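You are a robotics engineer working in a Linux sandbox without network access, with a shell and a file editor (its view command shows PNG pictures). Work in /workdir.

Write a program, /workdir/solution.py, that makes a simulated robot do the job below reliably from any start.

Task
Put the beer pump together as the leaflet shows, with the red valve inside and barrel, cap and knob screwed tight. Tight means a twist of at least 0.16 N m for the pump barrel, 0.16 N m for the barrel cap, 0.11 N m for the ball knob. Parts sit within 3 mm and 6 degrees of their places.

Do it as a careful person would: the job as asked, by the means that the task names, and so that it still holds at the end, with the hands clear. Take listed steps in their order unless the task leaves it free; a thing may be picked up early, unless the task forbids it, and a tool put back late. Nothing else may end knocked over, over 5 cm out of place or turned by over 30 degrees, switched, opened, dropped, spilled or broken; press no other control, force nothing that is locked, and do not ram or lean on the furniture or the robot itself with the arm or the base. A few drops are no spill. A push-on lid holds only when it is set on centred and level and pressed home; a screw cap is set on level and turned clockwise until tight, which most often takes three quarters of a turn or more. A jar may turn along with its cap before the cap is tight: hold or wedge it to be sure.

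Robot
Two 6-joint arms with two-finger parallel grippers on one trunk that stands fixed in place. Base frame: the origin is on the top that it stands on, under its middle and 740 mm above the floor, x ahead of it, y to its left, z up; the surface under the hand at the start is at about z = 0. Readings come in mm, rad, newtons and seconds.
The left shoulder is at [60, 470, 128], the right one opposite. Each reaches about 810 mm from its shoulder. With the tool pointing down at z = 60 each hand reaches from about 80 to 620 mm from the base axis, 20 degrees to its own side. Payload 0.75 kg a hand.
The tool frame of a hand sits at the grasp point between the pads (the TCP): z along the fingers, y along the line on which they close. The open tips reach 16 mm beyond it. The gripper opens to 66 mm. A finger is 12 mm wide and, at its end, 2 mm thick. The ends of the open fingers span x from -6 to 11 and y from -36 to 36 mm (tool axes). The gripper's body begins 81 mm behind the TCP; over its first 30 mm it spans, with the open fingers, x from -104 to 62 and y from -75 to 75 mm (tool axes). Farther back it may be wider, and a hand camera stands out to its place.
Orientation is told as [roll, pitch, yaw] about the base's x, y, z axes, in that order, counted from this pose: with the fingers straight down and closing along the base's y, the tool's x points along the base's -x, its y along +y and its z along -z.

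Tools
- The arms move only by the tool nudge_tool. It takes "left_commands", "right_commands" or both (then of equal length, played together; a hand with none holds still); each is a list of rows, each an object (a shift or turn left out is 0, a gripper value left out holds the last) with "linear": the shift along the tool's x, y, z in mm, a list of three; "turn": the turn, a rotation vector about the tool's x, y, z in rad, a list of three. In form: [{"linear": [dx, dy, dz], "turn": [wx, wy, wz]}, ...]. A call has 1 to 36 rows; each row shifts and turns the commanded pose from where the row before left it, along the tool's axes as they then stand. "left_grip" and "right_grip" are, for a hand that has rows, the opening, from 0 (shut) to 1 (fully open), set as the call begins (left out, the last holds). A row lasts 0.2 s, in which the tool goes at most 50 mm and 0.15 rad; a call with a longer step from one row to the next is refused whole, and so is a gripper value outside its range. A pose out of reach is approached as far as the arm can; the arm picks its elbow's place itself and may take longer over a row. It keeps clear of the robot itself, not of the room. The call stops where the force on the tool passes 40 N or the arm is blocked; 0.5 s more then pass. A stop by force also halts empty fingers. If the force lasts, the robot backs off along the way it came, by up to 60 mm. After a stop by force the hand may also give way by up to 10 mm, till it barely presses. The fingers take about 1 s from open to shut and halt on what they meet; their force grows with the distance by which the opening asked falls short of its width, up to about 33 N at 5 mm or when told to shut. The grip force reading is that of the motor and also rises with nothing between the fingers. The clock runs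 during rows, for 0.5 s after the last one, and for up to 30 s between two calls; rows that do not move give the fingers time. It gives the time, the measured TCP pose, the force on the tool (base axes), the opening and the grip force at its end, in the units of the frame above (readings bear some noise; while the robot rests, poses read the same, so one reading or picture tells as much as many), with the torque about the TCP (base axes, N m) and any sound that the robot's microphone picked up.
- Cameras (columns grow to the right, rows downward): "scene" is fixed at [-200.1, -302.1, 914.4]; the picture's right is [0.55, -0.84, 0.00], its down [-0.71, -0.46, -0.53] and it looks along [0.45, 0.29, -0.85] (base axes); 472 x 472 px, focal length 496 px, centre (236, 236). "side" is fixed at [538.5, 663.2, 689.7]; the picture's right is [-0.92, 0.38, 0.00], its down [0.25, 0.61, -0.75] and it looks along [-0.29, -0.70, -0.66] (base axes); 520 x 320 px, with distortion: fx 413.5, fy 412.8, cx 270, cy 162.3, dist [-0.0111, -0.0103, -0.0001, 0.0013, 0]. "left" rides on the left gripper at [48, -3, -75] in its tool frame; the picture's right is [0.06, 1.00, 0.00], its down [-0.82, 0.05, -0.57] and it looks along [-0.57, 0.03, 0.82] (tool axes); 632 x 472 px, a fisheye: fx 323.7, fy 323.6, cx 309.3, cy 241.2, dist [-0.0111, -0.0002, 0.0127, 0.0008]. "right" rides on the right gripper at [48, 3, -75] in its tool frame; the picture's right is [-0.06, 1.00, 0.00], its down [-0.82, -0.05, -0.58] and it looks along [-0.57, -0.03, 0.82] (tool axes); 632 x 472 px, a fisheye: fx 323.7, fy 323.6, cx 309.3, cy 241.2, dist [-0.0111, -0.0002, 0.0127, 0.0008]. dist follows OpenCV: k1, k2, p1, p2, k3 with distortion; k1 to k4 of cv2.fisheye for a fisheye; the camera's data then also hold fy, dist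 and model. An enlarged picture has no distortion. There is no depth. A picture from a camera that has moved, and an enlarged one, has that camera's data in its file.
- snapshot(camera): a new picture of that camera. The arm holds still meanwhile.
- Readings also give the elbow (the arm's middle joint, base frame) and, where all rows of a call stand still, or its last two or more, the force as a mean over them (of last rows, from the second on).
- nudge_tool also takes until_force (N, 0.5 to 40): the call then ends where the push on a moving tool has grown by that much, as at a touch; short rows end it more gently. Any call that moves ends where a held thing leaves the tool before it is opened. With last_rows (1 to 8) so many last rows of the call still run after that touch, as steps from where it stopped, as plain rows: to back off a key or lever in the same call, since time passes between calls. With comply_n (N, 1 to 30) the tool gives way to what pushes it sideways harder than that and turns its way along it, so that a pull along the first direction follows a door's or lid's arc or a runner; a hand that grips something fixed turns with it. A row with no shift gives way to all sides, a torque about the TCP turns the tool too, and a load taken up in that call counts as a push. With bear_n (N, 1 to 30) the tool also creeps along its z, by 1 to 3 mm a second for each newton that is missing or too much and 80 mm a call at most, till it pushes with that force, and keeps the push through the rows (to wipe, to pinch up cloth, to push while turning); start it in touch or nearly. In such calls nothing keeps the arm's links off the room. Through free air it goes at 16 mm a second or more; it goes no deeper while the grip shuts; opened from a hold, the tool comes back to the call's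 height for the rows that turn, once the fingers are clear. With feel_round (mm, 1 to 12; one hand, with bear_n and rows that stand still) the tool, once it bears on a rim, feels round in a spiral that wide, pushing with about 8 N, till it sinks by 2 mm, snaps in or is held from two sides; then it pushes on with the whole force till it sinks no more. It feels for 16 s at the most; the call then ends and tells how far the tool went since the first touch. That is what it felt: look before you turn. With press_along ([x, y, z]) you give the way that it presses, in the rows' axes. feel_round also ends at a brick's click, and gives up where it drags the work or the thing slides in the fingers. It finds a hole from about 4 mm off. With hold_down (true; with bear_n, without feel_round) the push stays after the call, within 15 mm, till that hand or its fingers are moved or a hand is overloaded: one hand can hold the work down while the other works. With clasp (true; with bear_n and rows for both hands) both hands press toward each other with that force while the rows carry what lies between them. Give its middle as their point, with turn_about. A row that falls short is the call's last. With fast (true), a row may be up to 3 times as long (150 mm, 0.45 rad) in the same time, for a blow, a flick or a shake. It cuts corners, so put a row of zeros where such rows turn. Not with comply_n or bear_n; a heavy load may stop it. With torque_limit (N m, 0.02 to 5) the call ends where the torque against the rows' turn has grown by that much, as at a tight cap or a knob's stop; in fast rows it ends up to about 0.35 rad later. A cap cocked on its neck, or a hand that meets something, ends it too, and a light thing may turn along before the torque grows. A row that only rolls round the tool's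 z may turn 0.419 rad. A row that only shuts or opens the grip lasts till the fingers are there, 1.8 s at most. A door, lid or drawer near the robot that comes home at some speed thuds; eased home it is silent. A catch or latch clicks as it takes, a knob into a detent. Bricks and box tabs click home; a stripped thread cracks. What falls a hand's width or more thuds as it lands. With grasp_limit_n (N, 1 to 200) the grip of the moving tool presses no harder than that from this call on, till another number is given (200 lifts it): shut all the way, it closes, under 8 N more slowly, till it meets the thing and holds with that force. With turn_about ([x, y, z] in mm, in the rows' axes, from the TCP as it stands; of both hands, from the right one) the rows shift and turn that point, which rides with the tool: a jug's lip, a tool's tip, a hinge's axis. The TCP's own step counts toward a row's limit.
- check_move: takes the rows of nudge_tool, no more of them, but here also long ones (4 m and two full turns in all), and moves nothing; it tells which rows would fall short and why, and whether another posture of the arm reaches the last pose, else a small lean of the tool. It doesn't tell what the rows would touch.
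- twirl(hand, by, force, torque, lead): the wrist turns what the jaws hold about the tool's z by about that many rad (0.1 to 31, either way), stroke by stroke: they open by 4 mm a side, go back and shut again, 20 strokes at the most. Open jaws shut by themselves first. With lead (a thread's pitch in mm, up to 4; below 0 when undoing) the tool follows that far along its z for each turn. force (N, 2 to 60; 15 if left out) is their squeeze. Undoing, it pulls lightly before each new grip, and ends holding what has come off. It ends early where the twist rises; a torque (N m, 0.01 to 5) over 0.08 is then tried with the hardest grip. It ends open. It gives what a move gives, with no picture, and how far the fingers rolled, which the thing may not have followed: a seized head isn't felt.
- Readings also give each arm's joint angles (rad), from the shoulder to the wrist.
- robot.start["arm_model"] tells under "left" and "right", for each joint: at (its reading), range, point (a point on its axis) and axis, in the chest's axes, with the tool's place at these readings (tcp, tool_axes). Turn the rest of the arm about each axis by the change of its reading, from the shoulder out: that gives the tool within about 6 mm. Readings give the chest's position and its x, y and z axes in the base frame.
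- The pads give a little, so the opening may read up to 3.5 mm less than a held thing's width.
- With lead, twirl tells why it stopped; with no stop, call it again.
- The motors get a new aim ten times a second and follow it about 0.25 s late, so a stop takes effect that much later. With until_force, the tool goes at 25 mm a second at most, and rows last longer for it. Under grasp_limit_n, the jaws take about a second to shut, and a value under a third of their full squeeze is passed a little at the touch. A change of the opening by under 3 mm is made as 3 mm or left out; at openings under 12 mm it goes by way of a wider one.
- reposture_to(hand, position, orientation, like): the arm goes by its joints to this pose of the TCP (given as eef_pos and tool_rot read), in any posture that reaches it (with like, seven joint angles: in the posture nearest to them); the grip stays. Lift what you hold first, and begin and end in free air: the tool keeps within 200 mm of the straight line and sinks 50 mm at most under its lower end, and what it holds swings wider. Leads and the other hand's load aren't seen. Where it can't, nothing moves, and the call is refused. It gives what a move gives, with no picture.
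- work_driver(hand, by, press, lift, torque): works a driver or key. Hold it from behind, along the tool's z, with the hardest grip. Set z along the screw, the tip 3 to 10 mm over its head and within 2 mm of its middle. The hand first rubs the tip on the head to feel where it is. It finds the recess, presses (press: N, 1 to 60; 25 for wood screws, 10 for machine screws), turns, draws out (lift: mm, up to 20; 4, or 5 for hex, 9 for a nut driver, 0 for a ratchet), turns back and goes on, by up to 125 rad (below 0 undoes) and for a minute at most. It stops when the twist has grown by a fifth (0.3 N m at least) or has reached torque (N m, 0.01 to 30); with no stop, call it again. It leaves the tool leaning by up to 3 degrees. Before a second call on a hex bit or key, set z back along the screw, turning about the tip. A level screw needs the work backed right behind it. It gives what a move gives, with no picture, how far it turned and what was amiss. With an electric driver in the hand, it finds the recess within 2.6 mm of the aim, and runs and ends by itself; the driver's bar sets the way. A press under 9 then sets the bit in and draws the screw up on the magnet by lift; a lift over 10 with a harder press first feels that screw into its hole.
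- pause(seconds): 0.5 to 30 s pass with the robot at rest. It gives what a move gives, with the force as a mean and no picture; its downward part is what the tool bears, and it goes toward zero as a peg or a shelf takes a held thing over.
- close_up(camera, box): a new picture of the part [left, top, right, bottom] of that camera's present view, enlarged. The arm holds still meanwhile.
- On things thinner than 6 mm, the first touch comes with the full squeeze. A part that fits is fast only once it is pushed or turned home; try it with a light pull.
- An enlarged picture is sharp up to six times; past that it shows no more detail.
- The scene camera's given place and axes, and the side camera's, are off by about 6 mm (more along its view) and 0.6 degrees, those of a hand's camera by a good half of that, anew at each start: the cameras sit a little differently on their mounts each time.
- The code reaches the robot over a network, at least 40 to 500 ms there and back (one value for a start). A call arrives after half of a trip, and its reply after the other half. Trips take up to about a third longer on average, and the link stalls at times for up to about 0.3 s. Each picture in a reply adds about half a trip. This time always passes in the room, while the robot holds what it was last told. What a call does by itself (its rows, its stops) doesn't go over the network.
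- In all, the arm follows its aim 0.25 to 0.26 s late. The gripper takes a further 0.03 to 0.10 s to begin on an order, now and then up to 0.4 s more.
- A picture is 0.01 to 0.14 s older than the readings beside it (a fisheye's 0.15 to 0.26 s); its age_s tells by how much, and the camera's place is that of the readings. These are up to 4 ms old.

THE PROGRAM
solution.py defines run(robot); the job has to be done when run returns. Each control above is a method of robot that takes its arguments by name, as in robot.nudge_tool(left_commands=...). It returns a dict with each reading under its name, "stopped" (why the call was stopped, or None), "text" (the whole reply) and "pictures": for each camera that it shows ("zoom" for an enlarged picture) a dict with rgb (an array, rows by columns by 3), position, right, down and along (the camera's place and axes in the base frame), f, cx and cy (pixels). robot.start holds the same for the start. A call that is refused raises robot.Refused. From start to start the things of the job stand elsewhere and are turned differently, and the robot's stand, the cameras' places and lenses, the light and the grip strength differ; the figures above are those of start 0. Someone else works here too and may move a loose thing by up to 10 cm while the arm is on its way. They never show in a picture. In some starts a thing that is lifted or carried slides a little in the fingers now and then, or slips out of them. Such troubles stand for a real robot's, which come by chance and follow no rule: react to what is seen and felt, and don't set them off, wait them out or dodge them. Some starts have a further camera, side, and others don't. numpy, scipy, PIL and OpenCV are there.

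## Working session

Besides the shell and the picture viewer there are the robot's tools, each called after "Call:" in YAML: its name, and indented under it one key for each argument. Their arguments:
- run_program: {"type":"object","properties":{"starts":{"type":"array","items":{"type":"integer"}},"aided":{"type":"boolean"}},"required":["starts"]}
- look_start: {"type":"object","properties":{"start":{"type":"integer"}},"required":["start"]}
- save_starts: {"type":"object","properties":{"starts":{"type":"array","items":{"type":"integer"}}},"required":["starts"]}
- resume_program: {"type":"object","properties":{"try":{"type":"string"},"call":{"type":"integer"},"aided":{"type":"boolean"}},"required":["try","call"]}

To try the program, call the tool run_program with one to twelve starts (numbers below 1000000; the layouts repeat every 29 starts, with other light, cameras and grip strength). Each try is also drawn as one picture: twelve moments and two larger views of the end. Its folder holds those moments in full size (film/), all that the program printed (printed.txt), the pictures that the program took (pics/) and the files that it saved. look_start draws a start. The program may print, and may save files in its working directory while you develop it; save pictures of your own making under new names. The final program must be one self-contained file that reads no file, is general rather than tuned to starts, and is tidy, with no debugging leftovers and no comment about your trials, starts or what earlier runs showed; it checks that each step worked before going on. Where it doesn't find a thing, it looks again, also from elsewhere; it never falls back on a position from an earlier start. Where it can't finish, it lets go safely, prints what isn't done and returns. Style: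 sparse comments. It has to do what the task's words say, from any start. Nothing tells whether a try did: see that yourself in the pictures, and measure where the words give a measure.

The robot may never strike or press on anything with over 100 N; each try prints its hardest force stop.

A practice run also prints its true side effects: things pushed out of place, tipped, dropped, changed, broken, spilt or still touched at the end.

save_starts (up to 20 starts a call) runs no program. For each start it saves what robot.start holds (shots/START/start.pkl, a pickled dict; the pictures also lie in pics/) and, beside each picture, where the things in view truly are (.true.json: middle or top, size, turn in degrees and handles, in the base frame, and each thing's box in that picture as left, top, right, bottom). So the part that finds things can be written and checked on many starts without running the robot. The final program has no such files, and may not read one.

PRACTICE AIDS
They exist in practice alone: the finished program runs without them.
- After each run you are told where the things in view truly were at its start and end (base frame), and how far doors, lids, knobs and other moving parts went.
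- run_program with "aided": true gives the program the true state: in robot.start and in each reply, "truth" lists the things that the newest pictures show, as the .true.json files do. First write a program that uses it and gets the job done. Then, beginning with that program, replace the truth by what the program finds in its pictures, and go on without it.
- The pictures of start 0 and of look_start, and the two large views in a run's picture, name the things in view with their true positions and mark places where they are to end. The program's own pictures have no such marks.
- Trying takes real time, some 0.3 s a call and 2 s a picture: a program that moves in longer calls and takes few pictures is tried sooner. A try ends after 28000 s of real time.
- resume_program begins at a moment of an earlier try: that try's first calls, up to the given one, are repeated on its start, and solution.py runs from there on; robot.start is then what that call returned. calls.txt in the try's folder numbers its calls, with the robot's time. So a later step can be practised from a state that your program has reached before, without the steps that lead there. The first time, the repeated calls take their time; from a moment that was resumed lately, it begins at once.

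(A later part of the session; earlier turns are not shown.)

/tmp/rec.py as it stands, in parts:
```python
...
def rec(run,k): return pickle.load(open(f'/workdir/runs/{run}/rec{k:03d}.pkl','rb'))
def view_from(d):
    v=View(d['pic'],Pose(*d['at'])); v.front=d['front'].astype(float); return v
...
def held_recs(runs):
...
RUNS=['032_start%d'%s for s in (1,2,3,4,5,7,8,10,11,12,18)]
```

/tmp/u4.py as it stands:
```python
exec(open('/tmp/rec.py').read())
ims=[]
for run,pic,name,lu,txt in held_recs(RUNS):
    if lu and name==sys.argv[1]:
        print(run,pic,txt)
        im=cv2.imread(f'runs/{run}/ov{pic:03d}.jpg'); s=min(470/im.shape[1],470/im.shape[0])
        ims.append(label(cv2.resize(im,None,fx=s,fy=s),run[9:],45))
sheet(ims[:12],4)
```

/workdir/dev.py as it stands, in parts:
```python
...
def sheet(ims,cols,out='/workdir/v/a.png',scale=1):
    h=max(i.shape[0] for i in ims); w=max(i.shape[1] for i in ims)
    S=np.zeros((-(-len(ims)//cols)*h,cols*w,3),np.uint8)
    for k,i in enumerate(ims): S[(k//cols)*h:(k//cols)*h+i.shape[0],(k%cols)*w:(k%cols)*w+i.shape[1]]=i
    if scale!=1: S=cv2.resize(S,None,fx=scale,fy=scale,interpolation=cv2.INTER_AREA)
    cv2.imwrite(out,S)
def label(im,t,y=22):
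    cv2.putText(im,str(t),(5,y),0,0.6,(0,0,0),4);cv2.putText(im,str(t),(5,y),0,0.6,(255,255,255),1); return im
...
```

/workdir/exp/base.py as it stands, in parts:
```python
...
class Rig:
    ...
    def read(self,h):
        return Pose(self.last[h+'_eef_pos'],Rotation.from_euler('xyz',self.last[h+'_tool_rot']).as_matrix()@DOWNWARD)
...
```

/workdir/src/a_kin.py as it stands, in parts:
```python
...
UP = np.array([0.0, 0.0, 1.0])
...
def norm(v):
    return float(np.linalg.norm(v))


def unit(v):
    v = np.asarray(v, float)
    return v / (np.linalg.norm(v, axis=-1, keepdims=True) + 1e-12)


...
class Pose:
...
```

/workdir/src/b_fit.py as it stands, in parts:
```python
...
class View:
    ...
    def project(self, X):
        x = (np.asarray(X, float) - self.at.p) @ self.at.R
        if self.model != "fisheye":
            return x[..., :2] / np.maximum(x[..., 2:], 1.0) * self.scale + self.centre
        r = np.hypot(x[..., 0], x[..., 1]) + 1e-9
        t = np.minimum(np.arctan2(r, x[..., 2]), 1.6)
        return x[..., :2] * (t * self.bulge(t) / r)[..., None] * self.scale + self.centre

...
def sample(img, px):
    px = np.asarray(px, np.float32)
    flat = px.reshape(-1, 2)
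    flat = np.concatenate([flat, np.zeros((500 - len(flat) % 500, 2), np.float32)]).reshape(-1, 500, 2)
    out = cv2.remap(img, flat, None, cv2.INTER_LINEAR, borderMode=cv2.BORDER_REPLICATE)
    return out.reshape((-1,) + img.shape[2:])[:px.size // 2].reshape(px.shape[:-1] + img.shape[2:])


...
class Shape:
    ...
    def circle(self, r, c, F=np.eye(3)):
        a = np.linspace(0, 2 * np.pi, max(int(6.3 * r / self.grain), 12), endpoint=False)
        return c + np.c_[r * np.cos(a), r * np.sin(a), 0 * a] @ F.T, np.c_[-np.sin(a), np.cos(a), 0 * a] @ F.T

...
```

```bash
cd /workdir; for s in 1 3 4 8 10 11 12 18; do echo "=== $s"; grep '>>' runs/032_start$s/trace.txt | grep -E 'lower|line up|held (barrel cap|pump plunger)|Trouble|ck (valve|barrel|plunger|cap|knob) ' | sed "s/\['.*'\]//; s/   >> *//; s/== ck/\n/; s/call.*//" | tr '\n' ';' | sed 's/;;*  */;/g; s/;\(valve\|barrel\|plunger\|cap\|knob\) /\n\1 /g; s/  */ /g' ; echo; done | cut -c1-520
```

```text
=== 1
spot check valve True 0.94 1.00 [440.61 345.25 0.02] [ 0. -0. 1.]
valve ;inspect check valve 0.96 1.00 [ 0.01 -0.51 0.11];close left check valve width 19.6 [0.39 0.25 0.87];held check valve [-0.32 -0.3 -0.36] [-0.01 -0. 0. ];line up 0.96 0.75 [ 0.2 -0.44 0.51];lower 6 5.4 [-0.63 0.49];lower -2 1.4 [-0.54 0.4 ];measure check valve 0.86 1.00 [ 0.05 -0.18 0.36] [0. 0.];The check valve is in place.
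barrel ;line up 0.95 0.36 [0.17 0.27 0.04];lower 16 15.0 [0.27 0.05];lower 2.5 7.2 [ 0.38 -1.23]
plunger ;held pump plunger [-0.39 -0.4 -0.68] [-0. 0. 0.];line up 0.69 0.57 [0.01 0.89 0. ];lower 101 100.0 [-1.23 -0.5 ];lower 9 7.5 [ 0.33 -0.39];lower -2 1.3 [ 0.38 -0.08]
cap ;held barrel cap [ 0.19 0.27 -1.29] [ 0. -0. 0.];held barrel cap [-0.73 -0.14 -1.79] [ 0.01 -0. 0. ];line up 0.44 0.74 [-0.15 -1.2 -0.1 ];Trouble: the pump isn't where it stood.;held barrel cap [-0.07 0.05 0.13] [ 0. -0. 0.]
cap ;held barrel cap [-0.49 -0.19 -0.65] [ 0.01 -0. 0. ];line up 0.36 0.71 [ 0.12 -1.14 0.01];Trouble: the pump isn't where it stood.;held barrel cap [-0.06 0.04 0.14] [0. 0. 0.]
cap ;held barrel cap [-0.58 -0.28 -0.76] [0.01 0. 0. ];line up 0.45 0.77 [-0.11 -1.16 -0.08];Trouble: the pump isn't where it stood.;held barrel cap [-0.01 0.02 0.1 ] [0. 0. 0.]
cap ;held barrel cap [-1.65 -0.19 0.04] [0.02 0. 0. ];line up 0.46 0.73 [-0.44 -0.81 -0.02];lower 73 72.6 [ 0.62 -0.89];lower 15 16.2 [ 0.18 -0.39];lower 2 7.0 [-0.7 -0.58]
knob ;line up 0.65 0.87 [3.19 0.02 0.38];lower 4 8.8 [-0.47 0.11];
=== 3
spot check valve True 0.94 1.00 [151.85 253.55 0.09] [-0. 0. 1.]
valve ;inspect check valve 0.97 1.00 [2.09 0.51 0.57];close left check valve width 19.4 [0.86 0.86 0.03];held check valve [-0.05 0.11 -1.06] [-0.01 0. 0. ];line up 0.98 0.62 [0.3 0.18 0.31];lower 6 3.5 [-0.36 0.47];lower -2 1.8 [-0.36 0.23];measure check valve 0.87 1.00 [-0.93 -0.99 0.31] [0. 0.];The check valve is in place.
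barrel ;line up 0.99 0.37 [-0.44 -0.3 0.07];lower 16 15.0 [-1.15 -0.52];lower 2.5 7.4 [-0.33 -0.26]
plunger ;held pump plunger [-0.06 0.04 -0.14] [0.01 0. 0. ];line up 0.75 0.51 [-0.52 -0.94 0.01];lower 101 103.2 [1.04 0.03];lower 9 11.1 [-0.65 -0.39];lower -2 -0.2 [-0.78 -0.22]
cap ;held barrel cap [ 1.26 0.2 -1.49] [0. 0. 0.];held barrel cap [-0.44 0.18 -1.57] [0.01 0. 0. ];line up 0.57 0.38 [-0.88 -1.06 0.02];lower 73 72.2 [0.35 0.34];lower 15 13.7 [-0.92 0.66];lower 2 7.5 [-1.76 -0.18]
knob ;line up 0.51 0.61 [0.89 2.14 0.33];lower 4 9.6 [1.51 0.01];
=== 4
spot check valve True 0.89 1.00 [228.96 271.48 0.08] [-0. 0. 1.]
valve ;inspect check valve 0.89 1.00 [ 1.72 -0.14 0.3 ];close left check valve width 19.4 [0.41 0.46 1.53];held check valve [ 0.1 -0.03 -0.83] [-0.01 -0. 0. ];line up 0.95 0.64 [ 0.34 -0.12 0.08];lower 6 5.1 [-0.23 0.42];lower -2 3.0 [-0.15 0.63];measure check valve 0.87 1.00 [-0.56 -0.36 0.29] [0. 0.];The check valve is in place.
barrel ;line up 1.00 0.37 [-0.46 -0.12 -0.05];lower 16 16.0 [-0. -0.35];lower 2.5 7.1 [ 0.18 -0.79]
plunger ;held pump plunger [ 0.45 0. -1.81] [-0.02 0. 0. ];line up 0.76 0.54 [1.26 2.44 0.01];lower 101 100.6 [-2.13 -0.33];lower 9 8.6 [-0.26 -0.21];lower -2 1.7 [-1.87 0.45]
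cap ;held barrel cap [ 0.66 -0.24 -0.92] [ 0. -0. 0.];held barrel cap [-0.93 0.13 -1.44] [0. 0. 0.];line up 0.51 0.51 [-0.29 -1.8 0.03];lower 73 72.3 [0.48 0.23];lower 15 16.4 [-0.66 0.48];lower 2 7.7 [-0.2 0.25]
knob ;line up 0.58 0.76 [ 0.48 -0.23 0.58];lower 4 9.9 [0.14 0.31];
=== 8
spot check valve True 0.90 1.00 [227.08 147.6 0.17] [ 0. -0. 1.]
valve ;inspect check valve 0.81 1.00 [0.47 0.08 0.56];close left check valve width 19.5 [-0.93 -0.25 -0.16];held check valve [ 0.16 -0.23 -1.19] [-0.01 -0. 0. ];line up 0.94 0.79 [-0.23 0.14 0.46];lower 6 6.3 [0.17 0.39];lower -2 2.8 [0.06 0.54];measure check valve 0.85 1.00 [ 0.56 -0.29 0.47] [0. 0.];The check valve is in place.
barrel ;line up 0.82 0.41 [ 0.16 -0.08 0.1 ];lower 16 17.3 [ 0.91 -0.36];lower 2.5 7.4 [ 0.71 -0.81]
plunger ;held pump plunger [-0.87 0.24 2.27] [ 0. -0. 0.];line up 0.54 0.57 [-0.26 1.23 0.02];lower 101 101.6 [0.95 0.4 ];lower 9 9.1 [-0.04 -0.26];lower -2 -1.9 [-0.61 -0.3 ]
cap ;held barrel cap [ 0.28 -0.25 -1.66] [0.01 0. 0. ];held barrel cap [ 0.56 -0.41 -1.82] [ 0.01 -0. 0. ];line up 0.52 0.40 [-0.05 -1.72 0.01];lower 73 73.8 [ 1.09 -0.06];lower 15 17.2 [0.5 0.02];lower 2 8.9 [ 1.26 -0.93]
knob ;line up 0.63 0.90 [ 0.16 -0.23 0.44];lower 4 9.4 [-0.39 0.14];
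=== 10
spot check valve True 0.89 1.00 [246.58 152.96 0.17] [-0. 0. 1.]
valve ;shift check valve left slant 0.00 16 [260. 30. 0.] 1.0;inspect check valve 0.89 1.00 [1.92 1.37 0.51];close left check valve width 19.6 [-0.94 0.2 0.87];held check valve [ 0.33 -0.04 -1.44] [-0.01 0. 0. ];place check valve [ 0.48 -0.26 0.88];inspect check valve 0.97 1.00 [-0.19 -0. 0.6 ];close right check valve width 19.3 [-0.08 -0.79 2.18];held check valve [ 0.45 0.08 -0.91] [-0.02 -0. 0. ];line up 0.89 0.63 [ 0.13 -0.29 0.21];lower 6 5.6 [-0.18 0.1 ];lower -2 4.1 [-0.4 0.27];measure check valve 0.87 1.00 [
barrel ;line up 0.75 0.28 [-0.21 0.36 0.02];lower 16 15.7 [-0.39 0.34];lower 2.5 9.3 [0.73 0.49]
plunger ;held pump plunger [-0.63 -0.52 2.41] [0.03 0. 0. ];held pump plunger [ 0.56 0.36 -0.06] [ 0.01 -0. 0. ];line up 0.74 0.47 [-0.16 2.57 -0.01];lower 101 99.9 [ 0.34 -0.5 ];lower 9 8.4 [-1.68 -0.83];lower -2 0.3 [-1.19 -0.12]
cap ;held barrel cap [-0.29 -0.18 -1.22] [0.01 0. 0. ];line up 0.45 0.38 [ 0.4 -0.98 0.07];lower 73 72.5 [1.22 0.1 ];lower 15 15.7 [ 0.42 -0.02];lower 2 7.6 [-0.76 0.05]
knob ;line up 0.34 0.70 [-1.59 -0.59 0.35];Trouble: the pump isn't where it stood.
knob ;line up 0.44 0.72 [ 0.18 -0.23 0.45];Trouble: the pump isn't where it stood.
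knob ;line up 0.43 0.72 [-0.25 -0.88 0.46];Trouble: the pump isn't where it stood.
knob ;line up 0.45 0.76 [ 0.41 -0.31 0.41];lower 4 8.4 [-0.93 -0.28];
=== 11
spot check valve True 0.92 1.00 [148.72 140.36 0.15] [ 0. -0. 1.]
valve ;inspect check valve 0.95 1.00 [2.61 1.12 0.05];close left check valve width 19.4 [0.29 0.55 0.21];held check valve [-0.11 -0.03 -0.04] [-0.02 -0. 0. ];line up 0.99 0.86 [-0. 0.13 0.01];lower 6 4.9 [-0.64 -0.33];lower -2 0.9 [-0.74 -0.26];measure check valve 0.86 1.00 [ 0.25 -0.79 0.38] [0. 0.];The check valve is in place.
barrel ;line up 1.00 0.36 [-0.46 -0.05 -0.11];lower 16 15.1 [-0.78 0.1 ];lower 2.5 6.8 [ 0.42 -0.27]
plunger ;held pump plunger [ 2.07 -0.1 13.24] [-0.01 0.01 0. ];line up 0.21 0.58 [-1.15 6.15 -0.01];Trouble: the pump isn't where it stood.;held pump plunger [ 6.66 0.28 15.3 ] [-0.06 -0. 0. ]
plunger ;held pump plunger [ 0.9 0.65 -1.47] [-0.03 -0. 0. ];line up 0.62 0.53 [1.37 0.51 0.02];lower 101 101.4 [-2.84 -0.57];lower 9 9.6 [-0.2 0.05];lower -2 1.3 [-0.89 0.13]
cap ;held barrel cap [-2.61 0.04 -0.62] [0.05 0. 0. ];line up 0.51 0.53 [-0.88 -1.63 0.05];lower 73 72.5 [ 2.75 -0.32];lower 15 14.4 [-0.36 -0.06];lower 2 6.4 [-0.91 -0.34]
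knob ;line up 0.69 0.79 [-0.54 -0.38 0.3 ];lower 4 8.5 [-0.34 1.83];
=== 12
spot check valve True 0.92 1.00 [285.14 176.27 0.22] [ 0. -0. 1.]
valve ;inspect check valve 1.00 1.00 [ 1.16 0.72 -0.06];close left check valve width 19.6 [0.12 0.39 0.83];held check valve [-0.24 0.19 -0.09] [-0.01 0. 0. ];line up 0.96 0.88 [-0.19 -0.14 0.21];lower 6 11.0 [-0.73 -0.69];held check valve [-0.02 0.03 0.09] [-0. 0. 0.];line up 0.97 0.88 [0.23 0.19 0.33];lower 6 11.7 [-0.33 -1.59];held check valve [-0.05 -0.01 0.06] [-0. 0. 0.];line up 0.99 0.87 [-0.13 -0.2 0.36];lower 6 5.1 [0.63 0.11];lower -2 1.1 [ 0.64 -0.23];measure check valve 0.89 1.00 [ 0. -0.47 0.47] [ 0. -0
barrel ;line up 0.92 0.38 [-0.23 -0.43 -0.03];lower 16 16.0 [0.07 0.06];lower 2.5 6.8 [ 0.68 -1.38]
plunger ;held pump plunger [-0.71 0.33 6.78] [0.01 0. 0. ];line up 0.88 0.50 [ 0.66 -2.45 -0.01];lower 101 102.0 [2.28 0.17];lower 9 8.8 [-0.52 0.33];lower -2 -1.3 [-0.66 -0.36]
cap ;held barrel cap [ 0.47 0.43 -1.05] [0.01 0. 0. ];held barrel cap [ 0.34 0.27 -0.67] [0.02 0. 0. ];line up 0.62 0.40 [-0.14 -1.06 -0.01];lower 73 71.9 [1.53 0.09];lower 15 14.1 [ 1.56 -1.09];lower 2 10.4 [ 1.24 -0.55];held barrel cap [-0.66 -0.13 -1.01] [ 0.15 -0. 0.01];line up 0.48 0.29 [0.13 0.09 0.01];lower 73 72.2 [11.76 0.1 ];lower 15 15.9 [2.25 0.17];lower 2 7.3 [2.34 0.07];Trouble: the barrel cap doesn't sit in its place.
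cap 
knob ;line up 0.69 0.75 [-1.28 -0.66 0.63];lower 4 8.3 [ 0.55 -0.31];
=== 18
spot check valve True 0.97 1.00 [443.03 325.02 22.98] [ 0. 0. -1.]
valve ;shift check valve left slant 2.40 16 [308.5 0. 10.5] 6.123233995736766e-17;inspect check valve 0.89 1.00 [0.25 0.57 0.01];close left check valve width 19.2 [ 0.18 -0.67 1.62];held check valve [ 1.78 -0.06 -2.01] [0.03 0. 0.03];place check valve [ 0.32 -0.03 1.36];shift check valve left slant 0.96 16 [320. 0. 0.] 1.0;inspect check valve 0.84 1.00 [-3.78 -3.56 -0.05];close left check valve width 19.2 [ 1.67 0.85 -2.96];held check valve [ 1.66 -0.03 -1.78] [-0.03 -0. 0.04];place check valve [ 2.38 -2.49 1.54];i
barrel ;line up 1.00 0.37 [ 0.24 -0.11 0.02];lower 16 16.4 [-0.03 0.06];lower 2.5 8.4 [ 0.86 -0.88]
plunger ;held pump plunger [0.75 0.19 3.73] [-0. -0. 0.];line up 0.53 0.51 [1.85 0.51 0.01];lower 101 102.8 [-1.18 0. ];lower 9 8.3 [-0.21 -0.25];lower -2 0.7 [-0.06 -0.37]
cap ;held barrel cap [ 0.2 0.26 -2.62] [ 0. -0. 0.];held barrel cap [ 0.41 -0.08 -1.77] [0.02 0. 0. ];line up 0.43 0.38 [-0.11 -1.36 0. ];Trouble: the pump isn't where it stood.;held barrel cap [-0.13 0.14 0.35] [ 0. -0. 0.]
cap ;held barrel cap [-0.84 -0.01 -0.43] [0.01 0. 0. ];line up 0.47 0.38 [ 0.6 -1.16 -0.01];lower 73 73.6 [ 1.76 -0.26];lower 15 14.8 [0.11 0.36];lower 2 8.4 [1.49 0.16]
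knob ;line up 0.72 0.65 [1.33 0.01 0.37];lower 4 9.0 [ 0.32 -0.29];
```

```bash
cd /workdir; python /tmp/u4.py "barrel cap" | cut -c1-200
```

```text
032_start1 51 held barrel cap ['0.87', '0.87', '0.84', '0.25', '0.87'] [-0.73 -0.14 -1.79] [ 0.01 -0.    0.  ] || line up 0.44 0.74 [-0.15 -1.2  -0.1 ]
032_start1 58 held barrel cap ['0.88', '0.88', '0.87', '0.29', '0.88'] [-0.49 -0.19 -0.65] [ 0.01 -0.    0.  ] || line up 0.36 0.71 [ 0.12 -1.14  0.01]
032_start1 65 held barrel cap ['0.88', '0.86', '0.89', '0.26', '0.84'] [-0.58 -0.28 -0.76] [0.01 0.   0.  ] || line up 0.45 0.77 [-0.11 -1.16 -0.08]
032_start1 72 held barrel cap ['0.82', '0.84', '0.86', '0.84', '0.83'] [-1.65 -0.19  0.04] [0.02 0.   0.  ] || line up 0.46 0.73 [-0.44 -0.81 -0.02]
032_start2 55 held barrel cap ['0.88', '0.85', '0.83', '0.26', '0.88'] [ 1.2  -0.08 -1.45] [-0.  0.  0.] || line up 0.41 0.49 [-0.41 -1.65  0.08]
032_start2 62 held barrel cap ['0.86', '0.86', '0.81', '0.13', '0.83'] [-1.06 -0.1  -0.99] [0.01 0.   0.  ] || line up 0.46 0.64 [-0.72 -1.49  0.01]
032_start2 63 held barrel cap ['0.86', '0.86', '0.86', '0.23', '0.88'] [ 0.19  0.24 -1.92] [0.02 0.   0.  ] || line up 0.55 0.42 [-0.09  0.29  0.05]
032_start2 64 held barrel cap ['0.77', '0.77', '0.77', '0.73', '0.82'] [-1.77  0.29  0.31] [-0.03 -0.   -0.  ] || line up 0.55 0.43 [0.27 0.07 0.01]
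032_start2 65 held barrel cap ['0.73', '0.77', '0.75', '0.18', '0.78'] [ 0.87  0.19 -0.85] [ 0.01 -0.    0.  ] || line up 0.48 0.48 [-0.07 -0.21  0.06]
032_start2 66 held barrel cap ['0.79', '0.78', '0.76', '0.74', '0.80'] [ 0.32  0.2  -0.47] [-0.02 -0.   -0.  ] || line up 0.53 0.40 [0.05 0.07 0.07]
032_start3 61 held barrel cap ['0.88', '0.86', '0.32', '0.32', '0.88'] [-0.44  0.18 -1.57] [0.01 0.   0.  ] || line up 0.57 0.38 [-0.88 -1.06  0.02]
032_start4 61 held barrel cap ['0.86', '0.86', '0.86', '0.30', '0.87'] [-0.93  0.13 -1.44] [0. 0. 0.] || line up 0.51 0.51 [-0.29 -1.8   0.03]
032_start7 68 held barrel cap ['0.89', '0.89', '0.87', '0.27', '0.90'] [ 0.63 -0.23 -2.7 ] [-0.  0. -0.] || line up 0.50 0.37 [1.17 1.05 0.05]
032_start8 54 held barrel cap ['0.83', '0.82', '0.30', '0.29', '0.86'] [ 0.56 -0.41 -1.82] [ 0.01 -0.    0.  ] || line up 0.52 0.40 [-0.05 -1.72  0.01]
032_start10 52 held barrel cap ['0.90', '0.87', '0.87', '0.21', '0.91'] [-0.29 -0.18 -1.22] [0.01 0.   0.  ] || line up 0.45 0.38 [ 0.4  -0.98  0.07]
032_start11 60 held barrel cap ['0.81', '0.82', '0.83', '0.22', '0.83'] [-2.61  0.04 -0.62] [0.05 0.   0.  ] || line up 0.51 0.53 [-0.88 -1.63  0.05]
032_start12 57 held barrel cap ['0.86', '0.83', '0.83', '0.25', '0.82'] [ 0.34  0.27 -0.67] [0.02 0.   0.  ] || line up 0.62 0.40 [-0.14 -1.06 -0.01]
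032_start12 58 held barrel cap ['0.68', '0.67', '0.89', '0.27', '0.71'] [-0.66 -0.13 -1.01] [ 0.15 -0.    0.01] || line up 0.48 0.29 [0.13 0.09 0.01]
032_start18 58 held barrel cap ['0.82', '0.82', '0.82', '0.27', '0.82'] [ 0.41 -0.08 -1.77] [0.02 0.   0.  ] || line up 0.43 0.38 [-0.11 -1.36  0.  ]
032_start18 65 held barrel cap ['0.83', '0.84', '0.81', '0.25', '0.84'] [-0.84 -0.01 -0.43] [0.01 0.   0.  ] || line up 0.47 0.38 [ 0.6  -1.16 -0.01]
```

View /workdir/v/a.png

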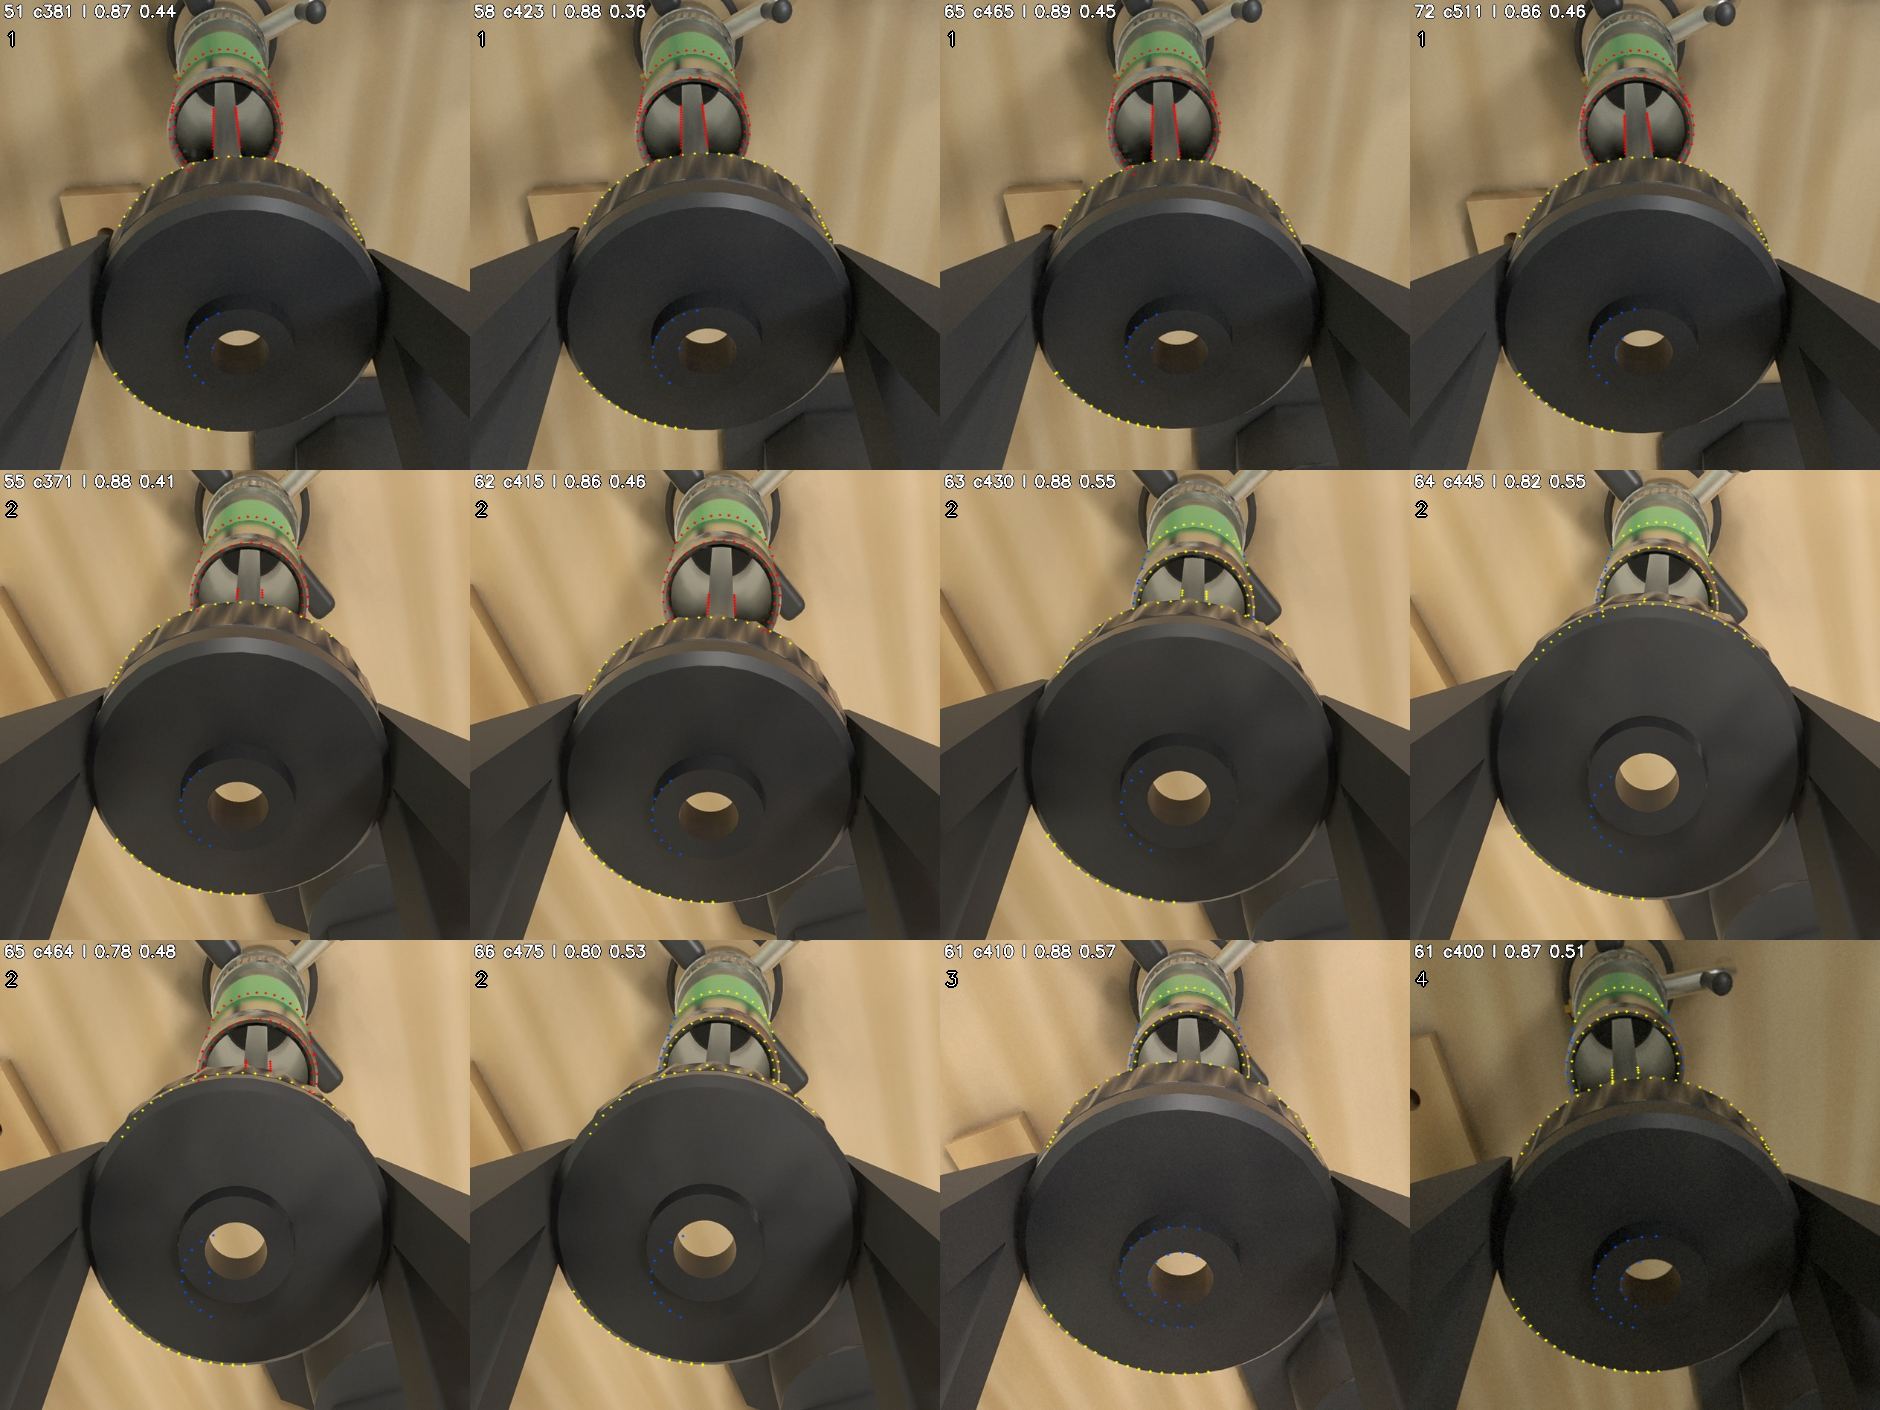

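```bash
cd /workdir; cat > /tmp/u6.py <<'E'
exec(open('/tmp/rec.py').read())
# rectified views: sample the picture on planes of the model
def pose_of(d,held):
    for at,n,floor,pose,share in d['fits']:
        if (norm(at[0])<100)==held: return Pose(*at),Pose(*pose)
ims=[]
for run,pic in (('032_start1',51),('032_start3',61),('032_start7',68),('032_start8',54)):
    d=rec(run,pic); v=view_from(d); at,pose=pose_of(d,False); v.at=at
    g=np.linspace(-25,25,450); x,y=np.meshgrid(g,g)
    f=unit((at.p-pose.p)*(1,1,0)); r=np.cross(UP,f)
    X=pose.p+x[...,None]*r-y[...,None]*f+201.6*UP
    im=sample(v.rgb,v.project(X))[...,::-1].copy()
    for rr,c in ((16.7,(0,255,255)),(18.2,(255,0,0))):
        for a in np.linspace(0,6.28,36): cv2.circle(im,(int(224.5+rr*8.98*np.cos(a)),int(224.5+rr*8.98*np.sin(a))),1,c,-1)
    ims.append(im)
for run,pic in (('032_start1',48),('032_start3',55),('032_start7',64),('032_start8',48)):
    pic=[p for r_,p,n,lu,t in held_recs([run]) if n=='pump plunger' and lu][0]
    d=rec(run,pic); v=view_from(d); at,pose=pose_of(d,False); v.at=at
    f=unit((at.p-pose.p)*(1,1,0)); r=np.cross(UP,f)
    X=pose.p+x[...,None]*r-y[...,None]*f+201.6*UP
    im=sample(v.rgb,v.project(X))[...,::-1].copy()
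    for rr,c in ((16.7,(0,255,255)),(18.2,(255,0,0))):
        for a in np.linspace(0,6.28,36): cv2.circle(im,(int(224.5+rr*8.98*np.cos(a)),int(224.5+rr*8.98*np.sin(a))),1,c,-1)
    ims.append(im)
for run,pic in (('032_start1',48),('032_start3',55),('032_start7',64),('032_start8',48)):
    pic=[p for r_,p,n,lu,t in held_recs([run]) if n=='pump barrel' and lu][0]
    d=rec(run,pic); v=view_from(d); at,pose=pose_of(d,True); v.at=at
    f=unit((at.p-pose.p)-((at.p-pose.p)@pose.z)*pose.z); r=np.cross(pose.z,f)
    X=pose.p+x[...,None]*r-y[...,None]*f+129.6*pose.z
    im=sample(v.rgb,v.project(X))[...,::-1].copy()
    for rr,c in ((16.7,(0,255,255)),(18.2,(255,0,0))):
        for a in np.linspace(0,6.28,36): cv2.circle(im,(int(224.5+rr*8.98*np.cos(a)),int(224.5+rr*8.98*np.sin(a))),1,c,-1)
    ims.append(im)
sheet(ims,4)
E
python /tmp/u6.py
```

```text
(no output)
```

View /workdir/v/a.png

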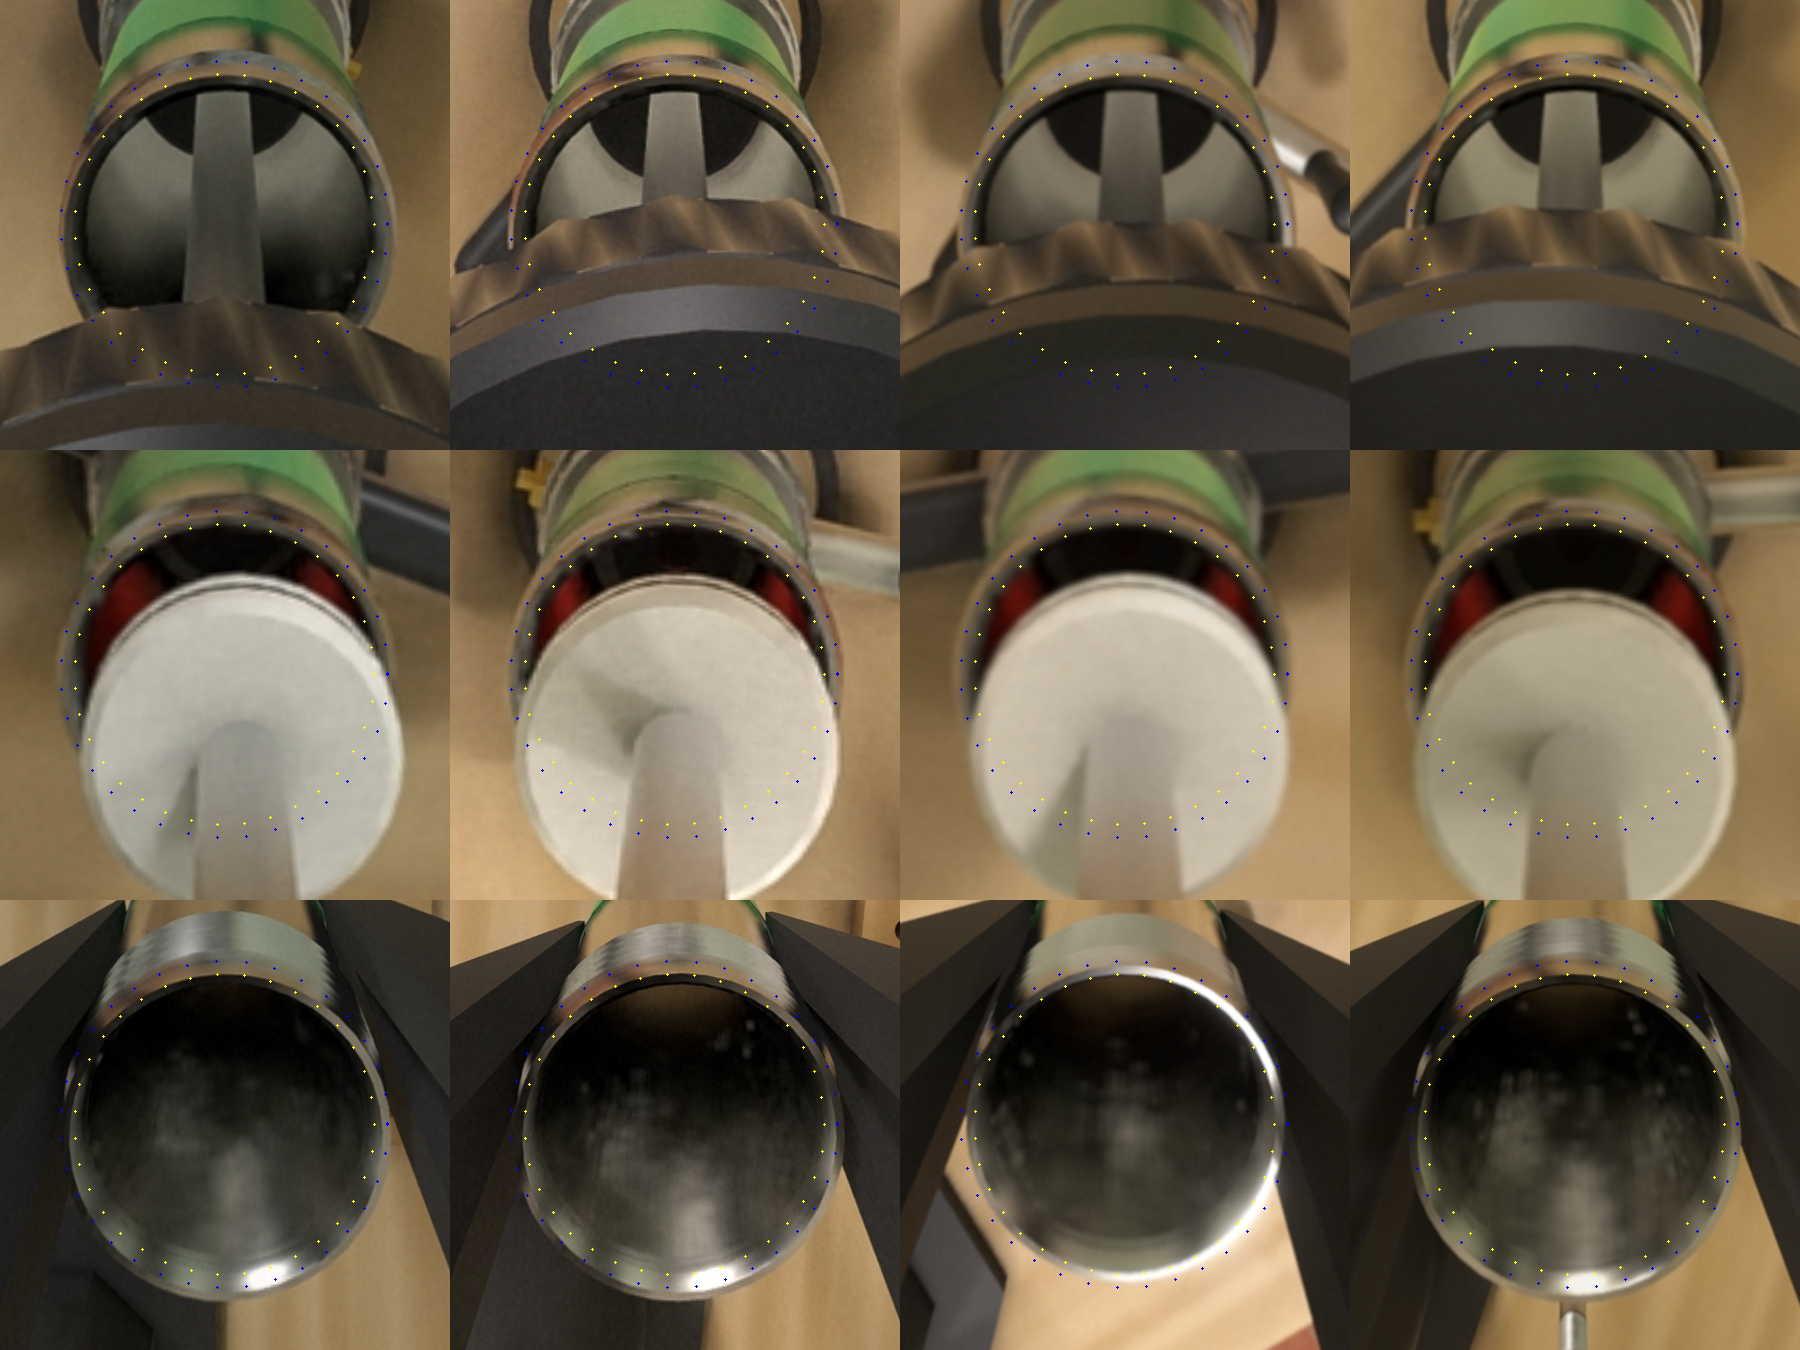

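```bash
cd /workdir; cat >> /tmp/rec.py <<'E'
def pose_of(d,held=None):
    for at,n,floor,pose,share in d['fits'][::-1]:
        if held is None or (norm(at[0])<100)==held: return Pose(*at),Pose(*pose)
def tagged(runs,tag):
    out=[]
    for run in runs:
        pic=0
        for l in open(f'/workdir/runs/{run}/trace.txt').read().split('\n'):
            if ' pic ' in l and not l.startswith('   >>'): pic=int(l.split(' pic ')[1].split()[0])
            if l.startswith('   >> '+tag): out.append((run,pic,l[6:]))
    return out
def side(v,pose,zc,half=25,n=600,marks=()):
    g=np.linspace(-half,half,n); x,y=np.meshgrid(g,g)
    e=v.at.p-pose.at(zc); f=unit(e-(e@pose.z)*pose.z); r=np.cross(pose.z,f)
    up=np.cross(unit(e),r)
    X=pose.at(zc)+x[...,None]*r-y[...,None]*up
    im=(255*(sample(v.rgb,v.project(X))[...,::-1]/255.)**.7).astype(np.uint8)
    for rr,z in marks:
        for a in np.linspace(0,6.283,24,endpoint=False):
            P=pose.at(z)+rr*(np.cos(a)*r+np.sin(a)*f); d=P-v.at.p
            Y=v.at.p+d*((-e)@unit(e))/(d@unit(e))-pose.at(zc)
            cv2.circle(im,(int(16*((Y@r)/half+1)*(n-1)/2),int(16*(1-(Y@up)/half)*(n-1)/2)),20,(0,255,255),-1,cv2.LINE_AA,4)
    return label(im,'el %.0f'%np.degrees(np.arcsin(unit(e)@pose.z)))
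E
cat > /tmp/u7.py <<'E'
exec(open('/tmp/rec.py').read())
ims=[]
for run,pic,t in tagged(RUNS,'measure pump barrel')[:3]:
    d=rec(run,pic); v=view_from(d); at,pose=pose_of(d,False); v.at=at
    ims.append(side(v,pose,122,marks=[(16.7,129.4),(18.2,129.6),(18.2,118)]))
for run,pic,t in tagged(RUNS,'measure barrel cap')[:3]:
    d=rec(run,pic); v=view_from(d); at,pose=pose_of(d,False); v.at=at
    ims.append(side(v,pose,12,30,marks=[(24.1,0),(23.8,16.6),(22.7,18),(8.5,22.8),(4.5,22.8)]))
sheet(ims,3)
E
python /tmp/u7.py
```

```text
(no output)
```

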